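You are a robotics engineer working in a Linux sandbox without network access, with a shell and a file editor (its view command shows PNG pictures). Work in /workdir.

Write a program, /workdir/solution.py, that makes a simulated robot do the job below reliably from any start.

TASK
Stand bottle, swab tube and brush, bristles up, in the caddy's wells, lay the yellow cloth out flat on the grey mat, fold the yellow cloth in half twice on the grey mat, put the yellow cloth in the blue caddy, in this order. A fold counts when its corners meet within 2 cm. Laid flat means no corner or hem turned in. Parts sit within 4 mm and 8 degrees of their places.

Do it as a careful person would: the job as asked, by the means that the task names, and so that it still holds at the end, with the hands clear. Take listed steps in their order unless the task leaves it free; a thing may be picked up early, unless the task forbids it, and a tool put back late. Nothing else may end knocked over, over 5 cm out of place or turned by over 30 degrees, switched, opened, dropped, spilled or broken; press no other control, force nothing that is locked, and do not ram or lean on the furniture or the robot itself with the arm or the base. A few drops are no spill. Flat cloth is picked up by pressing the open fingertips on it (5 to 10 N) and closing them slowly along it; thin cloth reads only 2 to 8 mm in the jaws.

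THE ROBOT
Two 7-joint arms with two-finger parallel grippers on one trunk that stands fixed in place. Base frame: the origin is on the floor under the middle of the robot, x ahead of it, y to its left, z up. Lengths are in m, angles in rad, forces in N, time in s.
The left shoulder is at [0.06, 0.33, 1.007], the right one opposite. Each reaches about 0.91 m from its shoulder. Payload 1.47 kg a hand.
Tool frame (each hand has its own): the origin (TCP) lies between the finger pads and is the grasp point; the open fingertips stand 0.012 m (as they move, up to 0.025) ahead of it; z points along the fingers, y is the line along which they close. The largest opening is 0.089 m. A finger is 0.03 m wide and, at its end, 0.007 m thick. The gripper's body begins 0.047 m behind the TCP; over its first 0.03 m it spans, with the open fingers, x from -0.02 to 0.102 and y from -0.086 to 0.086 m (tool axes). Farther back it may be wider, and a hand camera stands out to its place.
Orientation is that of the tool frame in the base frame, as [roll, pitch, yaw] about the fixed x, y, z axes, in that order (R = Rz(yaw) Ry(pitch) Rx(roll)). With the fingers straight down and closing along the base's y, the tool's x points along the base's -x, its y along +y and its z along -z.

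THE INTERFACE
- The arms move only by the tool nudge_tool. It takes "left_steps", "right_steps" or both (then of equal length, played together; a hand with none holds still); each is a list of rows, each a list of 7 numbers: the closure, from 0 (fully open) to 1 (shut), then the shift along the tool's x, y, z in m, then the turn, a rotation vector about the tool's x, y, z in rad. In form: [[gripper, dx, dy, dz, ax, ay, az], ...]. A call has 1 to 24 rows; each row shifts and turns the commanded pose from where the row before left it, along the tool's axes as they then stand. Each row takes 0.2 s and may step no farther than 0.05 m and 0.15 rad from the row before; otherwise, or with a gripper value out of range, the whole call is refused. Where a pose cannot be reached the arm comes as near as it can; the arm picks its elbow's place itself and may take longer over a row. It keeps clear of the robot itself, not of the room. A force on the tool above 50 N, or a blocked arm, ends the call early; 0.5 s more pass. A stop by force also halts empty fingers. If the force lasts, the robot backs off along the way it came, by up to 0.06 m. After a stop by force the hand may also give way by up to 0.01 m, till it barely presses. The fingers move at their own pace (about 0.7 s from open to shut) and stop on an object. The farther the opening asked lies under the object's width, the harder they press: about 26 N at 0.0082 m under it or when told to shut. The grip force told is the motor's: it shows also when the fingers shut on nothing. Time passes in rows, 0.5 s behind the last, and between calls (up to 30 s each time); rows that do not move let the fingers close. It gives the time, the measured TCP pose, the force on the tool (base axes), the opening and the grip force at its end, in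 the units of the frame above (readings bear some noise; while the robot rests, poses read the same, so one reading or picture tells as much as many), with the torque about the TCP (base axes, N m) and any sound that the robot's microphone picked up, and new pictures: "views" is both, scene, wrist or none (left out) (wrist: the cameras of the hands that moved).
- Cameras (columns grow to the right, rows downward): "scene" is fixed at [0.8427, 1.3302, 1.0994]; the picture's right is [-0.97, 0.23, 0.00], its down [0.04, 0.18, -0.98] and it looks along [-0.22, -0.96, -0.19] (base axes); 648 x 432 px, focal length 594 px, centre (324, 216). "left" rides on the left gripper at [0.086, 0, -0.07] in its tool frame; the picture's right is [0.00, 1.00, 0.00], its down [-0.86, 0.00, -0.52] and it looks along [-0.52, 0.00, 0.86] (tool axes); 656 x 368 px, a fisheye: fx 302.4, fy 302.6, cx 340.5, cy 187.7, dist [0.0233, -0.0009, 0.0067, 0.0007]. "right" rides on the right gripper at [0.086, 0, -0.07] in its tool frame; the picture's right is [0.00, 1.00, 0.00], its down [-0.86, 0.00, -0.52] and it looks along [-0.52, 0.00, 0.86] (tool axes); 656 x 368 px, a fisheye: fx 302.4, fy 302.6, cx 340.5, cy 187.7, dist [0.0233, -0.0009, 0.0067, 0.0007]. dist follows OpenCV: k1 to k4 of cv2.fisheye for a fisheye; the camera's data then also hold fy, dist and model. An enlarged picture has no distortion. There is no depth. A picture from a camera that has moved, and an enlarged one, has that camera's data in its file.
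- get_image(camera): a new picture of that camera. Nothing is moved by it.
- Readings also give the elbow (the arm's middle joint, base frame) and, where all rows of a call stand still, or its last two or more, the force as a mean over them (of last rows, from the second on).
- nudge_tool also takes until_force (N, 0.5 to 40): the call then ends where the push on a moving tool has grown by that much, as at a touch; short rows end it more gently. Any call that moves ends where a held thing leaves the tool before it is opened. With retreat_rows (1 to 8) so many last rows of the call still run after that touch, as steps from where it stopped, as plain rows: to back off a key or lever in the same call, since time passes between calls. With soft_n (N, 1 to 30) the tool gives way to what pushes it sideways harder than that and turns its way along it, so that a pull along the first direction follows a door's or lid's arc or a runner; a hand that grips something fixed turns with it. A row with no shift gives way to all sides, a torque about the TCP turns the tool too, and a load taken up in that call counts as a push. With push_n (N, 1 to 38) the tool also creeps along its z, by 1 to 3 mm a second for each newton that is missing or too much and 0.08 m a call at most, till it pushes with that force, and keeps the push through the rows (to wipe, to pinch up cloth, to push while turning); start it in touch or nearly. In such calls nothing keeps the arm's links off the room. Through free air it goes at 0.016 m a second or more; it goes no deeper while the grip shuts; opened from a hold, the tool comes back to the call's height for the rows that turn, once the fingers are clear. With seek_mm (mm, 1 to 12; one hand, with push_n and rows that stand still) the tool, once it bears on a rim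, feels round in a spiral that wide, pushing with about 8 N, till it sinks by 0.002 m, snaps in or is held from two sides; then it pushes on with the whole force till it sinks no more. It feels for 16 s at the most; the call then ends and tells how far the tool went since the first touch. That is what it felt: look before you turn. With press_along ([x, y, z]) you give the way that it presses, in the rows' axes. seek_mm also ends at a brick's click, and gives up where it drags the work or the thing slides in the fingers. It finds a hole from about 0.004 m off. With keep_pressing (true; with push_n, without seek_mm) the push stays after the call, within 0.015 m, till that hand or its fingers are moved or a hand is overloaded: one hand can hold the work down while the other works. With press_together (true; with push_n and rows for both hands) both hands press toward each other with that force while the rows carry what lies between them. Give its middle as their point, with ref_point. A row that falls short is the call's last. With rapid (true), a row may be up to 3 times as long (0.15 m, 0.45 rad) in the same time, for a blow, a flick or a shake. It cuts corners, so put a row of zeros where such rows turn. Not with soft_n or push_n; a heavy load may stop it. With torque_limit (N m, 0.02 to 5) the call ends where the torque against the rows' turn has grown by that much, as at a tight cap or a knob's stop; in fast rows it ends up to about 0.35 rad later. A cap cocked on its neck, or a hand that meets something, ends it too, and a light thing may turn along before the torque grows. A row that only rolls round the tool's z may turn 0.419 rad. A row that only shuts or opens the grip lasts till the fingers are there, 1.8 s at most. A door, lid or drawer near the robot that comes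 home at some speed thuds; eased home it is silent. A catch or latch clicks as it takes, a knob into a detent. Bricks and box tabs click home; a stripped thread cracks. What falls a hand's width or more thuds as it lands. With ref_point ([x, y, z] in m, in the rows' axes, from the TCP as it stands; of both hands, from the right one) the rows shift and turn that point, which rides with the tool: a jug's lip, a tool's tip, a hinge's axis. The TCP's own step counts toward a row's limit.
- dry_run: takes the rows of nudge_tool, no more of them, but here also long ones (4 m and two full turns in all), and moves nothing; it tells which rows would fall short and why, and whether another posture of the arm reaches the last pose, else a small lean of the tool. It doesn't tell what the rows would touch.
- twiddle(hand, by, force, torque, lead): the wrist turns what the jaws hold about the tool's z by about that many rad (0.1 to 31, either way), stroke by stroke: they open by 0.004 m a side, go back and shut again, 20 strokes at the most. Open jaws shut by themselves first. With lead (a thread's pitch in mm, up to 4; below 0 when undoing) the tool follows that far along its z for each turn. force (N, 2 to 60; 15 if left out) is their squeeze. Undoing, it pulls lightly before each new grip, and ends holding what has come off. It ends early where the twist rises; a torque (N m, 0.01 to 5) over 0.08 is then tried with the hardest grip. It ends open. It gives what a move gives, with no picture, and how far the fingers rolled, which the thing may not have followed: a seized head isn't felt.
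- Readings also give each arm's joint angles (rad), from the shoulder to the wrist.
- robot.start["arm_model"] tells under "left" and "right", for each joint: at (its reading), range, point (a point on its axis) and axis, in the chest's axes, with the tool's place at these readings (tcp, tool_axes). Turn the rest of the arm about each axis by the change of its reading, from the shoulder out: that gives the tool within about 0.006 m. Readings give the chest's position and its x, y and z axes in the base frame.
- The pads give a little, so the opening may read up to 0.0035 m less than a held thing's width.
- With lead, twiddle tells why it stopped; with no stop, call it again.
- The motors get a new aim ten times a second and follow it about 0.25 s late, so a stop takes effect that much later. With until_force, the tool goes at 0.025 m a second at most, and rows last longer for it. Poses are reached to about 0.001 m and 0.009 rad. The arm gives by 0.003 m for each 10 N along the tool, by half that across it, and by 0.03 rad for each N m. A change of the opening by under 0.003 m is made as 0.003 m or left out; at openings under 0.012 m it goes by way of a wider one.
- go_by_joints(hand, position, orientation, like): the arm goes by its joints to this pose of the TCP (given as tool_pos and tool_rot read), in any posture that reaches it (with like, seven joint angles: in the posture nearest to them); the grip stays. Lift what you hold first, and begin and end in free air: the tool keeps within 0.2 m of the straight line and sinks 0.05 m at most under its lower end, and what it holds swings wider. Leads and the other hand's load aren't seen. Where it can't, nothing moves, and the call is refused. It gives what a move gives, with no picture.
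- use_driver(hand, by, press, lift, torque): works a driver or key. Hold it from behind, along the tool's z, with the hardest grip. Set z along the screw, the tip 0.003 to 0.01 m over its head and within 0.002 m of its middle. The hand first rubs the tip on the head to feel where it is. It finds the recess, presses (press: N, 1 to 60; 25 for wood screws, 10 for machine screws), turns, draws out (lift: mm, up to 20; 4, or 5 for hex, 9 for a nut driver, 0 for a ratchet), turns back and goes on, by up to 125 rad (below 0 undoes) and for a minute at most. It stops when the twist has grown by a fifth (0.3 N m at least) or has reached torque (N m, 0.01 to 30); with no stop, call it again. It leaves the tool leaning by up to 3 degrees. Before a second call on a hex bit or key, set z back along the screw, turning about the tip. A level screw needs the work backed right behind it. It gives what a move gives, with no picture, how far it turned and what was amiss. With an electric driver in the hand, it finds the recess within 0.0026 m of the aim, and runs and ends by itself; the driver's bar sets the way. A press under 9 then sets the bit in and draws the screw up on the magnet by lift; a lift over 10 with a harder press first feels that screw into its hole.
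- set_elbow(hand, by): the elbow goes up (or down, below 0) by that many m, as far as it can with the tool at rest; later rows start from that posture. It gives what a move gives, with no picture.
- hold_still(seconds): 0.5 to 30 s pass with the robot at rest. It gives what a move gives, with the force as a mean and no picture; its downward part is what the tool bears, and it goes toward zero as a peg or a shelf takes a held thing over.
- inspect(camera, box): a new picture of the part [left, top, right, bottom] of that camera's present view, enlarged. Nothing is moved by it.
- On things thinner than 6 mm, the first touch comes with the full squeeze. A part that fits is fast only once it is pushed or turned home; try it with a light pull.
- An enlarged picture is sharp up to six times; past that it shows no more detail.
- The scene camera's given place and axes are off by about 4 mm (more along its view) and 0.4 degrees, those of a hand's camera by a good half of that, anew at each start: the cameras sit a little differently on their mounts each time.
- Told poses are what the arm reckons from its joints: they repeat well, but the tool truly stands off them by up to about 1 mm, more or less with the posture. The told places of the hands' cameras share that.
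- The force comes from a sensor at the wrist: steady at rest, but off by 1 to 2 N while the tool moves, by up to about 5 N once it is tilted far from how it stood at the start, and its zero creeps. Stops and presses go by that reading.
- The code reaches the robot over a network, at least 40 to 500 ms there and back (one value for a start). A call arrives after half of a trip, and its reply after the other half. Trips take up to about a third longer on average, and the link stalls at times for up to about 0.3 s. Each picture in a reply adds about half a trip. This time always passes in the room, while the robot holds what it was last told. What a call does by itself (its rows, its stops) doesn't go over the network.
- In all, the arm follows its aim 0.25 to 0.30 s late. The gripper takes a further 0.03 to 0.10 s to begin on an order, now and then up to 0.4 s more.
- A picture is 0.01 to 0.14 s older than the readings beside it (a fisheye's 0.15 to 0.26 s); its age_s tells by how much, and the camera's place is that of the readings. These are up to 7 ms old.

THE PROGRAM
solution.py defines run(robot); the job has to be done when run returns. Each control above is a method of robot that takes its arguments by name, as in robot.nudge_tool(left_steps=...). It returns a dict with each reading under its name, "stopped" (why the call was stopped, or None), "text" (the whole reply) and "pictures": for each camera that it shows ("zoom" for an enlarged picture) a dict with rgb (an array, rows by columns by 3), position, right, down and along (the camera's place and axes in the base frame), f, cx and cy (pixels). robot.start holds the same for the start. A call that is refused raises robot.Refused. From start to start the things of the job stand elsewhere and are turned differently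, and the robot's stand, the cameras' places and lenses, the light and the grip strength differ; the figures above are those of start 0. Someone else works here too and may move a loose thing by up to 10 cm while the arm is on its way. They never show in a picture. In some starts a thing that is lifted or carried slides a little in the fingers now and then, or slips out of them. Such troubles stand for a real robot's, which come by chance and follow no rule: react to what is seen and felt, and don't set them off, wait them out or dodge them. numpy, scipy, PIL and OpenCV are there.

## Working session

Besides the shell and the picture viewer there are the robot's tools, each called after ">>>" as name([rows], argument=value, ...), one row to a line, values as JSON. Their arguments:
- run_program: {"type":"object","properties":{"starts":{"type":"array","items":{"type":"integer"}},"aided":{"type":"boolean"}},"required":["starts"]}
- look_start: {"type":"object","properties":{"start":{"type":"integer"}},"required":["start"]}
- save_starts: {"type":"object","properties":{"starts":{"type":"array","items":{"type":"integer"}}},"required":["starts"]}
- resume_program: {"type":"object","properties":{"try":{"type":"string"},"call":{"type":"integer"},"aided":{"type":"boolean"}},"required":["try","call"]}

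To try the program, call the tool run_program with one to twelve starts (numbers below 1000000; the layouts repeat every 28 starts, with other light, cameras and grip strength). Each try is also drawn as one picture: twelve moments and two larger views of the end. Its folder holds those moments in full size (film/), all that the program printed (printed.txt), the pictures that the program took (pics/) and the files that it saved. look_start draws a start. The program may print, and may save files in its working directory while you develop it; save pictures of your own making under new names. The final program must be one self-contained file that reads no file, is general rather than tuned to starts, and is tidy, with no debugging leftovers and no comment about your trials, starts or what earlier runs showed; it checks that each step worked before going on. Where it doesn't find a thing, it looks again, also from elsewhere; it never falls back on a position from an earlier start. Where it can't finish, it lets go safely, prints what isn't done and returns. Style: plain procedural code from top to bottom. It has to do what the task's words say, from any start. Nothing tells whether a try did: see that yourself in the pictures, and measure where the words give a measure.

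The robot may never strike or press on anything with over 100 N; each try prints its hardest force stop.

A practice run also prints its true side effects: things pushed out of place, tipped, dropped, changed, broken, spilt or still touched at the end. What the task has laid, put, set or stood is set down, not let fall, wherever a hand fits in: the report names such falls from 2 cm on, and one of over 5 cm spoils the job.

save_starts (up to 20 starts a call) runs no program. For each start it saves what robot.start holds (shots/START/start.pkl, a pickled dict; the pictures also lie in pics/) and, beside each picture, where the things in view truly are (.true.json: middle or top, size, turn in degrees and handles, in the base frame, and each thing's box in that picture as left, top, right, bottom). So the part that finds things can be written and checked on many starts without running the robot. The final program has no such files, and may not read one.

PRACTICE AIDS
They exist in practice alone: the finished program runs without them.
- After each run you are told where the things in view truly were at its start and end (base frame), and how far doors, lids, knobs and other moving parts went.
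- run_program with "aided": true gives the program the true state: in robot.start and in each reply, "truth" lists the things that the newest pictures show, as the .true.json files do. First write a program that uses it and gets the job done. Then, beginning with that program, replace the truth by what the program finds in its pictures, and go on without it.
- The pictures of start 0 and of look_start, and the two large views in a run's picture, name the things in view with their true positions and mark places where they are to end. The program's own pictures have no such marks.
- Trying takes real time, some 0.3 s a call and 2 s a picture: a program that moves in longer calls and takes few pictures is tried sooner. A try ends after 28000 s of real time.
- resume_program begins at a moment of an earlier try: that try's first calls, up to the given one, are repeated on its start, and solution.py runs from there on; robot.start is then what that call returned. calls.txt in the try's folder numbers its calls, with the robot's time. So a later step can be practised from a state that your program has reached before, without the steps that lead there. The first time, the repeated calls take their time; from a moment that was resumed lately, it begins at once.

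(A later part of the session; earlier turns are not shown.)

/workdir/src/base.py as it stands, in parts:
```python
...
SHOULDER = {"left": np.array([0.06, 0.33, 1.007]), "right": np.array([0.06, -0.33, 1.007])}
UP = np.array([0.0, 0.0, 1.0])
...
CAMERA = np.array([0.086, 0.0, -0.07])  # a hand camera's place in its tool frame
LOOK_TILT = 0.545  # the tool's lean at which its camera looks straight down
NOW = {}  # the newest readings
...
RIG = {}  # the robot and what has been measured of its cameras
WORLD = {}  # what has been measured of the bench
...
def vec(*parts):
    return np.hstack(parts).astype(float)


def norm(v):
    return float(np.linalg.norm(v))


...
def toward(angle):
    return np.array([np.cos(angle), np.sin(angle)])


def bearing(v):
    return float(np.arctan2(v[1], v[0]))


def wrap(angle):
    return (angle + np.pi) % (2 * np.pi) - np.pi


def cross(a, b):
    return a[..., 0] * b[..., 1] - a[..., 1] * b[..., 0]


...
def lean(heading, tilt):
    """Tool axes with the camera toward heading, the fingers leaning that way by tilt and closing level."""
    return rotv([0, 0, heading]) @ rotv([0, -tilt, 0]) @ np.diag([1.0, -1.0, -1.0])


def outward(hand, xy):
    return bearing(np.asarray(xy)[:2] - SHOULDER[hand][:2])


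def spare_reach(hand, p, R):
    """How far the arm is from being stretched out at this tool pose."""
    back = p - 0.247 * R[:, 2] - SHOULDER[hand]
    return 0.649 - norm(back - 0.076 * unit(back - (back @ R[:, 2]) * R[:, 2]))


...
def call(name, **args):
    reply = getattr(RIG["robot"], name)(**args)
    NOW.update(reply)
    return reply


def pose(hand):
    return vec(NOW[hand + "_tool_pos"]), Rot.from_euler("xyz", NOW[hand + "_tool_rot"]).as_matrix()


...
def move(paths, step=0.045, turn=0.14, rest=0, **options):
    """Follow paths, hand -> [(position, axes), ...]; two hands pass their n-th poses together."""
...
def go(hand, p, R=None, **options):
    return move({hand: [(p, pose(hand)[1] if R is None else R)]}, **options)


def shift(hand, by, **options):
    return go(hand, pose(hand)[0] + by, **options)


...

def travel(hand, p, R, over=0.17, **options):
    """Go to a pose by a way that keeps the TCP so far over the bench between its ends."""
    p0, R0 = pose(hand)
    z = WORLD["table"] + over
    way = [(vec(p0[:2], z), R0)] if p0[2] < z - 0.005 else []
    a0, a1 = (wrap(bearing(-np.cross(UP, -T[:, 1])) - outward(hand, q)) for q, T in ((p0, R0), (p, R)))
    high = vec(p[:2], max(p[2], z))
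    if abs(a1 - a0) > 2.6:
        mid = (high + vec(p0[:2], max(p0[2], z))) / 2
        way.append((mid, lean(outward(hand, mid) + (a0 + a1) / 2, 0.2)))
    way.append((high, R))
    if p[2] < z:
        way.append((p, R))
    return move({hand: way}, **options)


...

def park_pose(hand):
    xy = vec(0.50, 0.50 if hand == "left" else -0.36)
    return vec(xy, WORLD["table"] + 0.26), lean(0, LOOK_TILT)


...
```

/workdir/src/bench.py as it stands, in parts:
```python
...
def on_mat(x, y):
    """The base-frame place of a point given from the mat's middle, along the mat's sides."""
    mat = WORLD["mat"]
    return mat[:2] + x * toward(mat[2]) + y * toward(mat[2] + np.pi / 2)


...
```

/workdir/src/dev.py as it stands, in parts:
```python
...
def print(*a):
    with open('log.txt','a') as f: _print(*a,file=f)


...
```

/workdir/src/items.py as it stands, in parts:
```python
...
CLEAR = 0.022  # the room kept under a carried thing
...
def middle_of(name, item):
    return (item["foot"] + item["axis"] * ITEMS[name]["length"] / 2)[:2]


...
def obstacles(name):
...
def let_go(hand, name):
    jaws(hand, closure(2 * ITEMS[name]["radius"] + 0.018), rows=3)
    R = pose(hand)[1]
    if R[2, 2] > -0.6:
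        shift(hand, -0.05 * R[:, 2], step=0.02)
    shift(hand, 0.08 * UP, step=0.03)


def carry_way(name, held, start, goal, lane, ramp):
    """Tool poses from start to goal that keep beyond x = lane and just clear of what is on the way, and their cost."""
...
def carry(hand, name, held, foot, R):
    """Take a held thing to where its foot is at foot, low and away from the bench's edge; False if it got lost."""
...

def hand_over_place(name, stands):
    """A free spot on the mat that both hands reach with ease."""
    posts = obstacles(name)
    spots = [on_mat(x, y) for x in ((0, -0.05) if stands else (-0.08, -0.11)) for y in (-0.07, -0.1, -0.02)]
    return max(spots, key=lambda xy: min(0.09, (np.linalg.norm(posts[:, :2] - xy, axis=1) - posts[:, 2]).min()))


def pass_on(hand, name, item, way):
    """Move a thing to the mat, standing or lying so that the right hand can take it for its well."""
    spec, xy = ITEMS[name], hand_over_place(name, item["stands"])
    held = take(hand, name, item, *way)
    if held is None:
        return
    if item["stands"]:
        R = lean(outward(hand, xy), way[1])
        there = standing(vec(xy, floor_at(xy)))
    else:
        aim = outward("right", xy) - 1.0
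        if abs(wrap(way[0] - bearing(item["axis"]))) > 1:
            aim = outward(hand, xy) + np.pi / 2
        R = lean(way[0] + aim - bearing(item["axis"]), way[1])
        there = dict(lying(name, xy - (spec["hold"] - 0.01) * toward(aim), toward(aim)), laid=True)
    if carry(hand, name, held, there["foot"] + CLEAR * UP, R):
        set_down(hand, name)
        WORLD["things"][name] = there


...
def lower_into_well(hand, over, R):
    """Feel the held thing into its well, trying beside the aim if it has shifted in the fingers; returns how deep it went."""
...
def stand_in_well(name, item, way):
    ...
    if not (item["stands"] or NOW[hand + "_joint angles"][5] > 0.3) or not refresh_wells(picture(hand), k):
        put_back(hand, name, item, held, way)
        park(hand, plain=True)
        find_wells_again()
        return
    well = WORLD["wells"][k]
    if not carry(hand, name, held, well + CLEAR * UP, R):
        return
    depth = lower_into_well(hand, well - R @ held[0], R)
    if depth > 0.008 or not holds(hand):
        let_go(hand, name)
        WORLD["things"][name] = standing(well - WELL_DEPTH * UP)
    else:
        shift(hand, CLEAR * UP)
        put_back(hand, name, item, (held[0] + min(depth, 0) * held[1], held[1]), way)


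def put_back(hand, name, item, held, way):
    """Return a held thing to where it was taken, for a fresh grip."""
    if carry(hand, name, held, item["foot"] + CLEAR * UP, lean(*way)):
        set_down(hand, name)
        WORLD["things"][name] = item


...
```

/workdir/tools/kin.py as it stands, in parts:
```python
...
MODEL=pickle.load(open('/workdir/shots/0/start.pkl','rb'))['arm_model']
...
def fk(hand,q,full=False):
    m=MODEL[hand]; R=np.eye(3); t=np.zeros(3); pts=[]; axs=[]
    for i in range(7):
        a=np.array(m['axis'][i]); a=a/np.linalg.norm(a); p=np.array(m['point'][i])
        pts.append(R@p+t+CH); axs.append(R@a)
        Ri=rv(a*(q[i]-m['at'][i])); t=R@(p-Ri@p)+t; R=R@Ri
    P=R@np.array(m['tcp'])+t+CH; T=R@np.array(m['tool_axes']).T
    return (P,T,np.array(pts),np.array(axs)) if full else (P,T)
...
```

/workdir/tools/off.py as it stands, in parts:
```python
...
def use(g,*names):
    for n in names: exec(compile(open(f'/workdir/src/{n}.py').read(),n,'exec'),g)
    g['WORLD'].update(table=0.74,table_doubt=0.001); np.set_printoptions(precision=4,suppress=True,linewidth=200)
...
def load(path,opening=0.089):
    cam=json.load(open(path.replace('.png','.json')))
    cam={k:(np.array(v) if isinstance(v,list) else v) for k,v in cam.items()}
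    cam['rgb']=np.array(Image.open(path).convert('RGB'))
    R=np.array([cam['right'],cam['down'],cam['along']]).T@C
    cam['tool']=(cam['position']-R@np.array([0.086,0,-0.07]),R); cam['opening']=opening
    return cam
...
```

>>> run_program(starts=[1,2,8,18,25,7], aided=true)

```text
start 1: the program ran to its end; ended at 266 s after 147 calls; force stops 0; side effects: none; picture: runs/019_start1/film.png
truly, at the start (base frame, m): flux cleaner bottle middle [0.534, 0.335, 0.79], turned 116.0 degrees; swab tube middle [0.517, 0.615, 0.784], turned 92.0 degrees; flux brush middle [0.568, 0.497, 0.747], turned 179.0 degrees; yellow cloth middle [0.766, 0.458, 0.759], its own corners [[0.808, 0.498, 0.741], [0.788, 0.351, 0.741], [0.794, 0.365, 0.743], [0.644, 0.544, 0.741]], 33% lying open; grey mat top [0.71, 0.13, 0.742], turned -90.0 degrees; blue caddy top [0.647, -0.19, 0.744], turned -90.0 degrees; blue caddy middle [0.675, -0.19, 0.76], turned -90.0 degrees
truly, at the end (base frame, m): flux cleaner bottle middle [0.782, -0.127, 0.794], turned 67.0 degrees; swab tube middle [0.781, -0.198, 0.788], turned 18.0 degrees; flux brush middle [0.781, -0.257, 0.808], turned -37.0 degrees; yellow cloth middle [0.766, 0.458, 0.759], its own corners [[0.808, 0.498, 0.741], [0.788, 0.351, 0.741], [0.794, 0.365, 0.743], [0.644, 0.544, 0.741]], 33% lying open; grey mat top [0.71, 0.13, 0.742], turned -90.0 degrees; blue caddy top [0.646, -0.189, 0.744], turned -90.0 degrees; blue caddy middle [0.674, -0.189, 0.76], turned -90.0 degrees

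start 2: the program ran to its end; ended at 385 s after 201 calls; force stops 0; side effects: none; picture: runs/019_start2/film.png
truly, at the start (base frame, m): flux cleaner bottle middle [0.576, 0.331, 0.79], turned -107.0 degrees; swab tube middle [0.517, 0.233, 0.784], turned -88.0 degrees; flux brush middle [0.563, 0.466, 0.747], turned 175.0 degrees; yellow cloth middle [0.773, 0.434, 0.76], its own corners [[0.787, 0.468, 0.741], [0.857, 0.396, 0.769], [0.834, 0.377, 0.784], [0.643, 0.454, 0.741]], 28% lying open; grey mat top [0.71, 0.08, 0.742], turned -90.0 degrees; blue caddy top [0.647, -0.24, 0.744], turned -90.0 degrees; blue caddy middle [0.675, -0.24, 0.76], turned -90.0 degrees
truly, at the end (base frame, m): flux cleaner bottle middle [0.783, -0.177, 0.794], turned -2.0 degrees; swab tube middle [0.783, -0.247, 0.788], turned -124.0 degrees; flux brush middle [0.782, -0.307, 0.808], turned -71.0 degrees; yellow cloth middle [0.773, 0.434, 0.76], its own corners [[0.787, 0.468, 0.741], [0.857, 0.396, 0.769], [0.834, 0.377, 0.784], [0.643, 0.454, 0.741]], 28% lying open; grey mat top [0.71, 0.08, 0.742], turned -90.0 degrees; blue caddy top [0.647, -0.239, 0.744], turned -90.0 degrees; blue caddy middle [0.675, -0.239, 0.76], turned -90.0 degrees

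start 8: the program ran to its end; ended at 397 s after 200 calls; force stops 0; side effects: none; picture: runs/019_start8/film.png
truly, at the start (base frame, m): flux cleaner bottle middle [0.679, 0.583, 0.79], turned -114.0 degrees; swab tube middle [0.56, 0.33, 0.784], turned -42.0 degrees; flux brush middle [0.547, 0.489, 0.747], turned -162.0 degrees; yellow cloth middle [0.743, 0.467, 0.757], its own corners [[0.761, 0.498, 0.741], [0.82, 0.436, 0.741], [0.807, 0.422, 0.772], [0.604, 0.513, 0.741]], 30% lying open; grey mat top [0.71, 0.13, 0.742], turned -90.0 degrees; blue caddy top [0.647, -0.19, 0.744], turned -90.0 degrees; blue caddy middle [0.675, -0.19, 0.76], turned -90.0 degrees
truly, at the end (base frame, m): flux cleaner bottle middle [0.8, -0.119, 0.794], turned -159.0 degrees; swab tube middle [0.818, -0.186, 0.788], turned -80.0 degrees; flux brush middle [0.833, -0.244, 0.808], turned -36.0 degrees; yellow cloth middle [0.743, 0.467, 0.757], its own corners [[0.761, 0.498, 0.741], [0.82, 0.436, 0.741], [0.807, 0.422, 0.772], [0.604, 0.513, 0.741]], 30% lying open; grey mat top [0.71, 0.13, 0.742], turned -90.0 degrees; blue caddy top [0.685, -0.213, 0.744], turned -75.0 degrees; blue caddy middle [0.712, -0.205, 0.76], turned -75.0 degrees

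start 18: the program ran to its end; ended at 352 s after 163 calls; force stops 0; side effects: none; picture: runs/019_start18/film.png
truly, at the start (base frame, m): flux cleaner bottle middle [0.556, 0.297, 0.79], turned -89.0 degrees; swab tube middle [0.547, 0.369, 0.784], turned -97.0 degrees; flux brush middle [0.661, 0.536, 0.747], turned 154.0 degrees; yellow cloth middle [0.791, 0.41, 0.757], its own corners [[0.809, 0.454, 0.741], [0.878, 0.397, 0.741], [0.861, 0.352, 0.76], [0.651, 0.439, 0.741]], 30% lying open; grey mat top [0.71, 0.08, 0.742], turned -90.0 degrees; blue caddy top [0.647, -0.24, 0.744], turned -90.0 degrees; blue caddy middle [0.675, -0.24, 0.76], turned -90.0 degrees
truly, at the end (base frame, m): flux cleaner bottle middle [0.783, -0.18, 0.794], turned -90.0 degrees; swab tube middle [0.783, -0.248, 0.788], turned -158.0 degrees; flux brush middle [0.783, -0.308, 0.808], turned -43.0 degrees; yellow cloth middle [0.791, 0.41, 0.757], its own corners [[0.809, 0.454, 0.741], [0.878, 0.397, 0.741], [0.861, 0.352, 0.76], [0.651, 0.439, 0.741]], 30% lying open; grey mat top [0.71, 0.08, 0.742], turned -90.0 degrees; blue caddy top [0.647, -0.241, 0.744], turned -90.0 degrees; blue caddy middle [0.675, -0.241, 0.76], turned -90.0 degrees

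start 25: the program ran to its end; ended at 330 s after 173 calls; force stops 0; side effects: none; picture: runs/019_start25/film.png
truly, at the start (base frame, m): flux cleaner bottle middle [0.532, 0.28, 0.791], turned 68.0 degrees; swab tube middle [0.58, 0.344, 0.784], turned 62.0 degrees; flux brush middle [0.567, 0.467, 0.747], turned 174.0 degrees; yellow cloth middle [0.749, 0.443, 0.756], its own corners [[0.778, 0.458, 0.743], [0.824, 0.393, 0.749], [0.794, 0.364, 0.777], [0.623, 0.519, 0.741]], 33% lying open; grey mat top [0.71, 0.08, 0.742], turned -90.0 degrees; blue caddy top [0.647, -0.24, 0.744], turned -90.0 degrees; blue caddy middle [0.675, -0.24, 0.76], turned -90.0 degrees
truly, at the end (base frame, m): flux cleaner bottle middle [0.782, -0.178, 0.794], turned 20.0 degrees; swab tube middle [0.78, -0.247, 0.788], turned -3.0 degrees; flux brush middle [0.78, -0.308, 0.808], turned 139.0 degrees; yellow cloth middle [0.749, 0.443, 0.756], its own corners [[0.778, 0.458, 0.743], [0.824, 0.393, 0.749], [0.794, 0.364, 0.777], [0.623, 0.519, 0.741]], 33% lying open; grey mat top [0.71, 0.08, 0.742], turned -90.0 degrees; blue caddy top [0.645, -0.239, 0.744], turned -90.0 degrees; blue caddy middle [0.673, -0.239, 0.76], turned -90.0 degrees

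start 7: the program ran to its end; ended at 350 s after 169 calls; force stops 0; side effects: none; picture: runs/019_start7/film.png
truly, at the start (base frame, m): flux cleaner bottle middle [0.537, 0.303, 0.79], turned -100.0 degrees; swab tube middle [0.56, 0.393, 0.784], turned -103.0 degrees; flux brush middle [0.549, 0.502, 0.747], turned 166.0 degrees; yellow cloth middle [0.773, 0.41, 0.759], its own corners [[0.795, 0.468, 0.741], [0.843, 0.36, 0.741], [0.84, 0.365, 0.768], [0.649, 0.47, 0.741]], 27% lying open; grey mat top [0.71, 0.08, 0.742], turned -90.0 degrees; blue caddy top [0.647, -0.24, 0.744], turned -90.0 degrees; blue caddy middle [0.675, -0.24, 0.76], turned -90.0 degrees
truly, at the end (base frame, m): flux cleaner bottle middle [0.782, -0.178, 0.794], turned 175.0 degrees; swab tube middle [0.782, -0.248, 0.788], turned -156.0 degrees; flux brush middle [0.782, -0.307, 0.808], turned -42.0 degrees; yellow cloth middle [0.773, 0.41, 0.759], its own corners [[0.795, 0.468, 0.741], [0.843, 0.36, 0.741], [0.84, 0.365, 0.768], [0.649, 0.47, 0.741]], 27% lying open; grey mat top [0.71, 0.08, 0.742], turned -90.0 degrees; blue caddy top [0.647, -0.24, 0.744], turned -90.0 degrees; blue caddy middle [0.675, -0.24, 0.76], turned -90.0 degrees
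```

```bash
cd /workdir; for s in 1 2 8 18 25 7; do echo $s lost $(grep -c "left the tool" runs/019_start$s/log.txt) of $(grep -c gripped runs/019_start$s/log.txt) $(grep -o "in depth [-0-9.]*" runs/019_start$s/log.txt | cut -c9-); done; grep -v "^park" runs/019_start8/log.txt | cut -c1-170 | sed -n '6,40p'; grep -h "^park" runs/019_start18/log.txt | cut -c1-100 | head -20
```

```text
1 lost 1 of 7 0.0360 0.0357 0.0022 0.0342
2 lost 4 of 10 0.0348 0.0359 0.0347
8 lost 0 of 9 0.0358 0.0360 -0.0036 -0.0035 -0.0034 -0.0035 -0.0034 0.0343
18 lost 0 of 7 0.0357 0.0345 0.0335
25 lost 1 of 8 0.0358 0.0359 0.0009 0.0342
7 lost 0 of 7 0.0359 0.0359 0.0344
bottle [0.6796 0.5834] True [0.679, 0.583, 0.79]
[51.2] gripped stop= | l p=[0.6769 0.5821 0.8116] w=0.0389 gf=27.8 F=[-0.1, -0.1, -0.1]
[69.1] carried stop= | l p=[0.7079 0.0608 0.8345] w=0.0389 gf=27.8 F=[-0.2, -0.2, -1.0]
[71.3] set down stop=stopped in row 7 (left hand): the force on the tool changed by as much | l p=[0.7089 0.0609 0.8136] w=0.0389 gf=28.3 F=[0.0, -0.3, -0.4]
bottle [0.7114 0.0603] True [0.711, 0.06, 0.792]
[92.5] gripped stop= | r p=[0.7093 0.0583 0.8136] w=0.0397 gf=27.0 F=[-0.3, 0.3, 0.4]
[97.6] carried stop= | r p=[ 0.7386 -0.1397  0.8746] w=0.0397 gf=28.0 F=[-0.2, 0.3, -0.7]
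well 0 [ 0.7832 -0.1282  0.7805] [ 0.7829 -0.1278  0.7805] [-0.152, 0.66, 0.475, 1.682, -0.656, 0.367, 0.438]
[100.1] carried stop= | r p=[ 0.7803 -0.1293  0.8733] w=0.0397 gf=27.9 F=[-0.3, 0.3, -0.6]
[105.7] in depth 0.0358 stop=stopped in row 17 (right hand): the force on the tool changed by as mu | r p=[ 0.7798 -0.1289  0.8158] w=0.0392 gf=27.5 F=[-0.1, 0.2, 0.7]
in well? bottle [ 0.7826 -0.1278] 0.9959167402640827 [ 0.7832 -0.1282  0.7435]
[111.0] done bottle stop= | l p=[0.5018 0.5002 1.    ] w=0.0581 gf=0.1 F=[0.0, -0.4, -0.1] | r p=[ 0.7469 -0.1381  0.9255] w=0.0883 gf=0.2 F=[-0.2, 0.2, 0.3]
154.06649899482727
swab tube [0.5611 0.3297] True [0.56, 0.33, 0.784]
[124.5] gripped stop= | l p=[0.5581 0.3293 0.8119] w=0.0257 gf=27.8 F=[0.0, -0.3, 0.2]
[135.1] carried stop= | l p=[0.7081 0.0605 0.8359] w=0.0257 gf=28.2 F=[0.1, -0.4, -0.3]
[137.6] set down stop=stopped in row 8 (left hand): the force on the tool changed by as much | l p=[0.7081 0.0605 0.8136] w=0.0257 gf=27.3 F=[-0.1, -0.2, 0.2]
swab tube [0.7103 0.0599] True [0.71, 0.06, 0.786]
[157.7] gripped stop= | r p=[0.7071 0.0588 0.8139] w=0.0259 gf=28.0 F=[0.0, -0.1, 0.4]
[163.2] carried stop= | r p=[ 0.7365 -0.2061  0.8741] w=0.0259 gf=27.7 F=[0.0, 0.3, 0.4]
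well 1 [ 0.7831 -0.1978  0.7805] [ 0.7829 -0.1979  0.7805] [-0.339, 0.637, 0.565, 1.754, -0.778, 0.361, 0.531]
[165.9] carried stop= | r p=[ 0.7797 -0.1986  0.874 ] w=0.0257 gf=27.0 F=[-0.1, 0.3, 0.3]
[171.5] in depth 0.0360 stop=stopped in row 17 (right hand): the force on the tool changed by as mu | r p=[ 0.7802 -0.1981  0.8159] w=0.0257 gf=26.4 F=[-0.2, 0.1, 0.9]
in well? swab tube [ 0.7824 -0.1975] 1.0102655875553477 [ 0.7831 -0.1978  0.7435]
[176.2] done swab tube stop= | l p=[0.5004 0.5002 0.9999] w=0.0451 gf=0.0 F=[-0.1, -0.4, -0.1] | r p=[ 0.747  -0.2048  0.9267] w=0.0888 gf=0.1 F=[0.0, 0.4, 0.4]
243.43249678611755
brush [0.5476 0.4889] False [0.547, 0.489, 0.747]
[190.1] gripped stop= | l p=[0.5524 0.4752 0.7647] w=0.0149 gf=27.2 F=[-0.4, -0.5, 2.8]
[200.8] carried stop= | l p=[0.6414 0.0567 0.7885] w=0.0143 gf=27.4 F=[0.2, -0.2, -0.2]
[202.9] set down stop=stopped in row 7 (left hand): the force on the tool changed by as much | l p=[0.6418 0.0567 0.7711] w=0.0143 gf=27.6 F=[0.3, -0.2, 0.7]
brush [0.6311 0.0611] False [0.629, 0.062, 0.749]
[224.1] gripped stop= | r p=[0.6451 0.0558 0.7675] w=0.0149 gf=27.5 F=[-0.1, -0.4, 3.2]
[230.4] carried stop= | r p=[0.615  0.0671 0.8507] w=0.0143 gf=27.2 F=[0.2, 0.5, 0.3]
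[237.8] carried stop= | r p=[ 0.6178 -0.2695  0.8815] w=0.0135 gf=27.9 F=[0.2, 0.7, 0.4]
well 2 [ 0.7829 -0.2578  0.7805] [ 0.7821 -0.2571  0.7805] [0.764, 0.449, -0.356, 2.375, -2.244, 1.232, 2.976]
park right [-2.185, 0.784, 2.197, 2.522, -0.979, 0.75, 0.618]
park left [0.449, 1.206, -0.009, 0.461, 0.005, 1.473, -0.014]
park right [-0.45, -0.48, 0.374, 2.557, 0.398, 0.525, -0.374]
park left [0.45, 1.176, -0.012, 0.431, 0.009, 1.525, -0.01]
park left [0.377, 1.175, 0.035, 0.447, 0.058, 1.553, -0.023]
park right [-0.166, -0.457, 0.093, 2.602, 0.18, 0.456, -0.215]
park left [0.342, -0.431, -0.747, 2.466, -0.134, 0.497, -0.335]
park right [-0.26, -0.457, 0.182, 2.585, 0.272, 0.478, -0.291]
park left [0.304, -0.428, -0.707, 2.475, -0.117, 0.489, -0.342]
park right [-0.344, -0.468, 0.271, 2.592, 0.347, 0.476, -0.339]
park left [1.14, 1.588, -1.845, 1.503, 1.607, 1.843, 3.063]
park left [0.094, -0.356, -0.501, 2.468, 0.112, 0.487, -0.517]
park right [1.485, 0.419, -1.96, 2.112, -2.278, -0.826, 2.246]
park left [0.091, -0.353, -0.499, 2.466, 0.11, 0.487, -0.515]
```

```bash
cd /workdir && grep -v "^park" runs/019_start8/log.txt | cut -c1-200 | sed -n '41,66p'; grep -v "^park" runs/019_start18/log.txt | cut -c1-170 | grep -A14 -m1 "^brush"; grep -E "carried stop= \|.* r p|in depth" runs/019_start{1,25}/log.txt | tail -12 | cut -c1-200
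```

```text
[241.5] carried stop= | r p=[ 0.7662 -0.2501  0.8814] w=0.0135 gf=27.7 F=[0.2, 0.5, 0.3]
[244.9] in depth -0.0036 stop=stopped in row 7 (right hand): the force on the tool changed by as muc | r p=[ 0.7674 -0.2519  0.8631] w=0.0135 gf=27.8 F=[0.1, 0.7, 1.2]
[248.7] in depth -0.0035 stop=stopped in row 4 (right hand): the force on the tool changed by as muc | r p=[ 0.7647 -0.2503  0.863 ] w=0.0135 gf=28.1 F=[0.1, 0.5, 1.1]
[252.4] in depth -0.0034 stop=stopped in row 4 (right hand): the force on the tool changed by as muc | r p=[ 0.7691 -0.2518  0.8629] w=0.0135 gf=28.4 F=[0.1, 0.5, 1.1]
[256.2] in depth -0.0035 stop=stopped in row 4 (right hand): the force on the tool changed by as muc | r p=[ 0.7622 -0.2489  0.863 ] w=0.0135 gf=28.6 F=[-0.1, 0.6, 1.4]
[259.9] in depth -0.0034 stop=stopped in row 4 (right hand): the force on the tool changed by as muc | r p=[ 0.7727 -0.2529  0.8629] w=0.0135 gf=27.6 F=[0.0, 0.5, 1.1]
[268.5] carried stop= | r p=[0.6491 0.0551 0.7897] w=0.0135 gf=27.8 F=[0.1, 0.2, 0.6]
[270.5] set down stop=stopped in row 6 (right hand): the force on the tool changed by as muc | r p=[0.6494 0.0547 0.776 ] w=0.0135 gf=27.6 F=[0.2, 0.1, 0.4]
brush [0.6021 0.0752] False [0.6, 0.076, 0.749]
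[290.1] gripped stop= | r p=[0.6163 0.0692 0.7678] w=0.0149 gf=27.3 F=[0.0, 0.4, 3.3]
[293.2] carried stop= | r p=[0.6403 0.0558 0.7903] w=0.0149 gf=27.4 F=[0.0, 0.2, 0.5]
[295.6] set down stop=stopped in row 8 (right hand): the force on the tool changed by as muc | r p=[0.6407 0.0558 0.7677] w=0.0143 gf=27.4 F=[-0.1, 0.0, 1.4]
brush [0.6271 0.0626] False [0.625, 0.063, 0.749]
[313.8] gripped stop= | r p=[0.6412 0.0567 0.7677] w=0.0149 gf=27.5 F=[-0.1, -0.1, 3.1]
[320.1] carried stop= | r p=[0.6105 0.0689 0.8521] w=0.0143 gf=27.6 F=[0.1, 0.8, 0.3]
[327.7] carried stop= | r p=[ 0.6167 -0.2692  0.8817] w=0.0143 gf=27.5 F=[0.2, 1.0, 0.4]
well 2 [ 0.7829 -0.2578  0.7805] None [1.084, 0.541, -0.674, 2.358, -2.176, 1.11, 3.06]
[335.2] carried stop= | r p=[0.6422 0.0567 0.7886] w=0.0143 gf=27.9 F=[0.3, 0.3, 0.5]
[337.6] set down stop=stopped in row 8 (right hand): the force on the tool changed by as muc | r p=[0.6419 0.0566 0.768 ] w=0.0143 gf=27.5 F=[0.0, 0.2, 1.3]
caddy box [ 0.7157 -0.2057] [0.9671 0.2545] 0.2781357764884452 0.22308883003180033
brush [0.6268 0.0636] False [0.625, 0.064, 0.749]
[361.5] gripped stop= | r p=[0.6412 0.0581 0.7677] w=0.0149 gf=27.0 F=[0.0, 0.1, 3.1]
[367.7] carried stop= | r p=[0.6108 0.0697 0.8504] w=0.0143 gf=28.0 F=[0.1, 0.6, 0.4]
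[374.8] carried stop= | r p=[ 0.6725 -0.2563  0.8823] w=0.0143 gf=27.6 F=[0.2, 0.9, 0.4]
well 2 [ 0.8373 -0.2435  0.7805] [ 0.8333 -0.2434  0.7805] [0.714, 0.557, -0.356, 2.175, -2.253, 1.141, 2.929]
[378.7] carried stop= | r p=[ 0.8166 -0.2355  0.8812] w=0.0143 gf=27.6 F=[0.0, 0.8, 0.3]
brush [0.6623 0.5343] False [0.661, 0.536, 0.747]
[236.8] gripped stop= | l p=[0.6556 0.5212 0.7654] w=0.0144 gf=27.1 F=[-0.5, -1.0, 3.4]
[248.9] carried stop= | l p=[0.6372 0.1552 0.7895] w=0.0144 gf=27.9 F=[0.0, 0.0, 0.1]
[251.4] set down stop=stopped in row 8 (left hand): the force on the tool changed by as much | l p=[0.6363 0.1561 0.7676] w=0.0144 gf=27.6 F=[-0.1, 0.4, 0.4]
brush [0.6227 0.1504] False [0.621, 0.151, 0.749]
[277.7] gripped stop= | l p=[0.638  0.1542 0.7675] w=0.0148 gf=27.1 F=[-0.5, 0.7, 3.0]
[282.6] carried stop= | l p=[0.6372 0.0064 0.7895] w=0.0148 gf=26.9 F=[0.0, 0.0, 0.1]
[285.1] set down stop=stopped in row 8 (left hand): the force on the tool changed by as much | l p=[0.6371 0.0065 0.7674] w=0.0144 gf=27.6 F=[-0.2, 0.2, 0.8]
brush [0.6229 0.0135] False [0.622, 0.015, 0.749]
[307.8] gripped stop= | r p=[0.6363 0.0063 0.7672] w=0.0148 gf=27.6 F=[0.2, 0.9, 2.8]
[314.4] carried stop= | r p=[0.6076 0.0205 0.8505] w=0.0148 gf=27.4 F=[-0.1, -1.3, -1.6]
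[323.0] carried stop= | r p=[ 0.6153 -0.3075  0.8823] w=0.0144 gf=26.5 F=[-0.1, -1.5, -1.5]
well 2 [ 0.7825 -0.3082  0.7803] [ 0.7815 -0.3097  0.7803] [1.026, 0.527, -0.679, 2.374, -2.18, 1.112, 3.061]
[327.5] carried stop= | r p=[ 0.7672 -0.3018  0.8813] w=0.0144 gf=27.2 F=[-0.3, -1.4, -1.6]
[333.2] in depth 0.0335 stop=stopped in row 16 (right hand): the force on the tool changed by as mu | r p=[ 0.7671 -0.3     0.826 ] w=0.0144 gf=26.9 F=[-0.2, -1.6, -0.8]
runs/019_start25/log.txt:[101.3] carried stop= | r p=[ 0.7356 -0.1884  0.8749] w=0.0394 gf=27.9 F=[0.6, 0.0, -1.1]
runs/019_start25/log.txt:[103.9] carried stop= | r p=[ 0.78   -0.1785  0.874 ] w=0.0394 gf=27.8 F=[0.3, 0.4, -1.5]
runs/019_start25/log.txt:[109.2] in depth 0.0358 stop=stopped in row 16 (right hand): the force on the tool changed by as mu | r p=[ 0.7802 -0.1789  0.816 ] w=0.0394 gf=27.4 F=[0.8, 0.8, -0.4]
runs/019_start25/log.txt:[166.8] carried stop= | r p=[ 0.7363 -0.2529  0.8734] w=0.0255 gf=27.5 F=[0.4, 0.6, -0.7]
runs/019_start25/log.txt:[169.3] carried stop= | r p=[ 0.7793 -0.249   0.8737] w=0.0255 gf=27.8 F=[0.1, 0.2, -1.0]
runs/019_start25/log.txt:[174.8] in depth 0.0359 stop=stopped in row 17 (right hand): the force on the tool changed by as mu | r p=[ 0.7796 -0.2482  0.8158] w=0.0255 gf=27.3 F=[0.5, 0.6, 0.2]
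runs/019_start25/log.txt:[267.5] carried stop= | r p=[0.6342 0.0119 0.7924] w=0.0150 gf=26.4 F=[0.7, 0.6, -0.7]
runs/019_start25/log.txt:[293.7] carried stop= | r p=[0.6103 0.0237 0.8508] w=0.0150 gf=27.9 F=[0.7, 1.0, -1.1]
runs/019_start25/log.txt:[301.1] carried stop= | r p=[ 0.6171 -0.3081  0.8823] w=0.0143 gf=27.5 F=[0.7, 0.9, -1.4]
runs/019_start25/log.txt:[304.8] carried stop= | r p=[ 0.767  -0.3008  0.8812] w=0.0143 gf=28.2 F=[0.3, 0.8, -1.3]
runs/019_start25/log.txt:[308.3] in depth 0.0009 stop=stopped in row 8 (right hand): the force on the tool changed by as muc | r p=[ 0.768  -0.3009  0.8585] w=0.0143 gf=27.4 F=[0.8, 1.1, -1.4]
runs/019_start25/log.txt:[313.7] in depth 0.0342 stop=stopped in row 12 (right hand): the force on the tool changed by as mu | r p=[ 0.7654 -0.299   0.8252] w=0.0143 gf=27.4 F=[0.9, 0.8, -0.2]
```

```bash
cd /workdir && cut -c1-170 runs/019_start18/log.txt | sed -n '1,24p'; python3 - <<'E'
import sys; sys.path.insert(0,'tools')
from kin import *
print(fk('left',[0.449,1.206,-0.009,0.461,0.005,1.473,-0.014])); print(MODEL['left']['range'])
E
```

```text
table 0.7403072727272727 [0.7077 0.0808 0.0004] 0.49571241830065405
calib [ 0.0043 -0.0006 -0.0019 -0.0018 -0.0026 -0.0018  0.0011] [[ 0.7827 -0.1797  0.7803]
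 [ 0.7827 -0.2489  0.7803]
 [ 0.7825 -0.3082  0.7803]] 0.721639076299211 11
{'swab tube': {'foot': array([0.545 , 0.3651, 0.7403]), 'axis': array([0., 0., 1.]), 'stands': True}, 'brush': {'foot': array([0.6915, 0.5919, 0.7478]), 'axis': array([-0
bottle [0.5572 0.2965] True [0.556, 0.297, 0.79]
[64.0] gripped stop= | l p=[0.5569 0.297  0.8122] w=0.0392 gf=27.3 F=[-0.1, 0.0, 0.1]
park right [-2.185, 0.784, 2.197, 2.522, -0.979, 0.75, 0.618]
[77.7] carried stop= | l p=[0.7084 0.0181 0.8356] w=0.0388 gf=26.5 F=[0.2, -0.1, -0.7]
[80.2] set down stop=stopped in row 8 (left hand): the force on the tool changed by as much | l p=[0.7092 0.0186 0.8144] w=0.0388 gf=26.7 F=[-0.3, 0.1, -0.1]
park left [0.449, 1.206, -0.009, 0.461, 0.005, 1.473, -0.014]
park right [-0.45, -0.48, 0.374, 2.557, 0.398, 0.525, -0.374]
park left [0.45, 1.176, -0.012, 0.431, 0.009, 1.525, -0.01]
park left [0.377, 1.175, 0.035, 0.447, 0.058, 1.553, -0.023]
park right [-0.166, -0.457, 0.093, 2.602, 0.18, 0.456, -0.215]
park left [0.342, -0.431, -0.747, 2.466, -0.134, 0.497, -0.335]
bottle [0.7079 0.0199] True [0.708, 0.02, 0.792]
[130.3] gripped stop= | r p=[0.7057 0.0183 0.814 ] w=0.0392 gf=27.6 F=[0.1, -1.8, -0.6]
[135.8] carried stop= | r p=[ 0.7367 -0.1902  0.8745] w=0.0392 gf=28.2 F=[0.1, -1.2, -1.4]
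well 0 [ 0.7827 -0.1797  0.7803] [ 0.7827 -0.1787  0.7803] [-0.04, 0.571, 0.253, 1.777, -0.37, 0.278, 0.26]
[138.9] carried stop= | r p=[ 0.7807 -0.1798  0.8738] w=0.0392 gf=27.8 F=[-0.2, -1.1, -1.8]
[144.6] in depth 0.0357 stop=stopped in row 16 (right hand): the force on the tool changed by as mu | r p=[ 0.7809 -0.18    0.8163] w=0.0392 gf=27.8 F=[-0.3, -1.1, -1.1]
in well? bottle [ 0.7826 -0.1806] 0.9850956632742675 [ 0.7827 -0.1797  0.7433]
[149.5] done bottle stop= | l p=[0.5004 0.5006 1.001 ] w=0.0884 gf=0.0 F=[-1.3, 0.3, 0.8] | r p=[ 0.7468 -0.1877  0.9255] w=0.0884 gf=0.0 F=[0.1, -1.4, -0.6]
(array([0.70717836, 0.02079296, 0.86003976]), array([[ 0.8963437 , -0.44335451,  0.00292978],
       [-0.44335965, -0.89634242,  0.00235422],
       [ 0.00158455, -0.0034081 , -0.9999947 ]]))
[[-3.05433, 3.05433], [-2.02458, 2.05949], [-3.05433, 3.05433], [-0.05236, 3.15905], [-3.05433, 3.05433], [-1.65806, 3.10669], [-3.05433, 3.05433]]
```

```bash
cd /workdir && python3 - <<'E'
s=open('src/base.py').read()
old=s[s.index('def travel('):s.index('def park_pose')]
s=s.replace(old,'''def within_reach(hand, p, R):
    """p, drawn toward the shoulder as far as the arm needs."""
    p = vec(p)
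    while spare_reach(hand, p, R) < 0.012 and norm((p - SHOULDER[hand])[:2]) > 0.3:
        p[:2] -= 0.004 * toward(outward(hand, p))
    return p


def twist(hand, p, R):
    """How far the camera's side is turned from pointing away from the shoulder."""
    return wrap(bearing(np.cross(UP, R[:, 1])) - outward(hand, p))


def unwind(hand, p, R):
    """Go to a pose by the joints, into the plain posture: elbow up, wrist untwisted."""
    like = [outward(hand, p), 0.1, 0.0, 2.0, 0.0, 0.8, -twist(hand, p, R)]
    try:
        call("go_by_joints", hand=hand, position=p.tolist(), orientation=Rot.from_matrix(R).as_euler("xyz").tolist(), like=like)
    except RIG["robot"].Refused:
        go(hand, p, R)


def travel(hand, p, R, over=0.17, **options):
    """Go to a pose by a way that keeps the TCP so far over the bench between its ends."""
    p0, R0 = pose(hand)
    z = WORLD["table"] + over
    way = [(within_reach(hand, vec(p0[:2], z), R0), R0)] if p0[2] < z - 0.005 else []
    high = within_reach(hand, vec(p[:2], max(p[2], z)), R)
    last = [(p, R)] if norm(p - high) > 0.001 else []
    if abs(twist(hand, p, R)) < 1.7 and abs(twist(hand, p, R) - twist(hand, p0, R0)) < 2.4:
        if move({hand: way + [(high, R)] + last}, **options) or norm(pose(hand)[0] - p) < 0.01:
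            return NOW["stopped"]
        print('travel fell short', hand, pose(hand)[0], p, NOW[hand + "_joint angles"])  # DEV
        p0, R0 = pose(hand)
        way = [(within_reach(hand, vec(p0[:2], z), R0), R0)] if p0[2] < z - 0.005 else []
    if way:
        move({hand: way})
    unwind(hand, high, R)
    return move({hand: [(p, R)]}, **options)


def view_pose(hand, xy, height, heading=None):
    """The tool pose that puts the hand's camera so high over xy, or as near as the arm reaches."""
    R = lean(outward(hand, xy) if heading is None else heading, LOOK_TILT)
    return within_reach(hand, vec(xy[:2], WORLD["table"] + height) - R @ CAMERA, R), R


''')
open('src/base.py','w').write(s)
s=open('src/items.py').read()
old=s[s.index('def hand_over_place'):s.index('def pass_on')]
s=s.replace(old,'''def hand_over_place(hand, name, stands, tilt):
    """A free spot on the mat that both hands reach with ease."""
    posts = obstacles(name)
    spots = [on_mat(x, y) for x in ((0, -0.05, -0.1) if stands else (-0.08, -0.11)) for y in (-0.07, -0.1, -0.02)]
    return max(spots, key=lambda xy: min(0.09, (np.linalg.norm(posts[:, :2] - xy, axis=1) - posts[:, 2]).min())
               + min(0, spare_reach(hand, vec(xy, WORLD["table"] + 0.15), lean(outward(hand, xy), tilt)) - 0.01))


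''')
s=s.replace('hand_over_place(name, item["stands"])','hand_over_place(hand, name, item["stands"], way[1])')
s=s.replace('''    if carry(hand, name, held, item["foot"] + CLEAR * UP, lean(*way)):
        set_down''','''    turned = (vec(middle_of(name, item), item["foot"][2] + CLEAR), lean(way[0], way[1] + np.pi / 2))
    if (item["stands"] or carry(hand, name, held, *turned)) and carry(hand, name, held, item["foot"] + CLEAR * UP, lean(*way)):
        set_down''')
s=s.replace('''    depth = lower_into_well(hand, well - R @ held[0], R)''','''    depth = lower_into_well(hand, well - R @ held[0] - (0 if item["stands"] else 0.0018) * R[:, 2], R)''')
s=s.replace('''    shift(hand, 0.08 * UP, step=0.03)


def carry_way''','''    go(hand, within_reach(hand, pose(hand)[0] + 0.08 * UP, R), step=0.03)


def carry_way''')
open('src/items.py','w').write(s)
E
python3 - <<'E'
import sys; sys.path.insert(0,'/workdir/tools')
from off import *
use(globals(),'base')
print(twist('left',vec(0.6,0.33,1),lean(0.7,0.5)))
import pickle; m=pickle.load(open('/workdir/shots/0/start.pkl','rb'))['arm_model']; print(m['left']['axis'][0],m['right']['axis'][0])
E
cd /workdir; cat src/e3.py src/e4.py; cat runs/005_start7/calls.txt | head -24
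```

```text
0.7000000000000002
[0.0, 0.0, -1.0] [0.0, 0.0, 1.0]
def run(robot):
    begin(robot)
    t0=_tm.time()
    R0=pose('left')[1]
    go('right',vec(0.50,-0.22,1.0),lean(0.9,1.2))
    for name,R in [('a',lean(-np.pi/2,0)@np.eye(3)),]:
        pass
    base=lean(0,0,-np.pi/2)
    for yaw,dirn in [(np.pi/2,1),(np.pi/2,-1),(0,1)]:
        R=rotv([0,0,-yaw])@base
        y0,y1=(0.05,0.42) if dirn>0 else (0.45,0.08)
        go('left',vec(0.60,y0,1.14),rotv([0,-0.25,0])@R,step=0.03,rest=5); picture('right'); cl('hang')
        move({'left':[(vec(0.62,y0+(y1-y0)*0.15,1.05),R),(vec(0.64,y1,0.785),R)]},step=0.02)
        picture('scene'); picture('right'); cl('laid')
        go('left',vec(0.62,(y0+y1)/2,1.12),rotv([0,-0.25,0])@R,step=0.03)
    print(_tm.time()-t0)
def hover_cam(h,xy,z,heading,tilt=0.54):
    R=lean(heading,tilt); return vec(xy,z)-R@vec(0.086,0,-0.07),R
def run(robot):
    begin(robot)
    t0=_tm.time()
    T={t['name'].split()[-1]:t for t in robot.start['truth']}
    swing('right',*hover_cam('right',(0.62,-0.1),1.12,0)); picture('right')
    swing('left',*hover_cam('left',(0.60,0.42),1.12,0)); picture('left')
    cy=T['mat']['top'][1]-0.32
    for hd in (-0.9,0,0.9):
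        go('right',*hover_cam('right',(0.783,cy),0.95,hd),rest=1); picture('right')
    for n in ('bottle','tube','brush'):
        go('left',*hover_cam('left',T[n]['centre'][:2],1.0,0),rest=1); picture('left')
    cam=robot.start['pictures']['scene']
    for n in ('bottle','tube'):
        u,v=project(cam,T[n]['centre']); zoom('scene',[u-50,v-50,u+50,v+50])
    print(_tm.time()-t0)
1 3.0 s go_by_joints
2 7.5 s go_by_joints
3 7.8 s get_image
4 10.6 s nudge_tool
5 11.8 s nudge_tool
6 13.7 s nudge_tool
7 14.9 s nudge_tool
8 24.3 s nudge_tool
9 25.5 s nudge_tool
10 25.8 s get_image
11 27.4 s nudge_tool
12 27.7 s get_image
13 29.9 s nudge_tool
14 30.2 s get_image
15 32.8 s nudge_tool
16 33.0 s get_image
17 37.0 s nudge_tool
18 37.3 s get_image
19 37.7 s get_image
```

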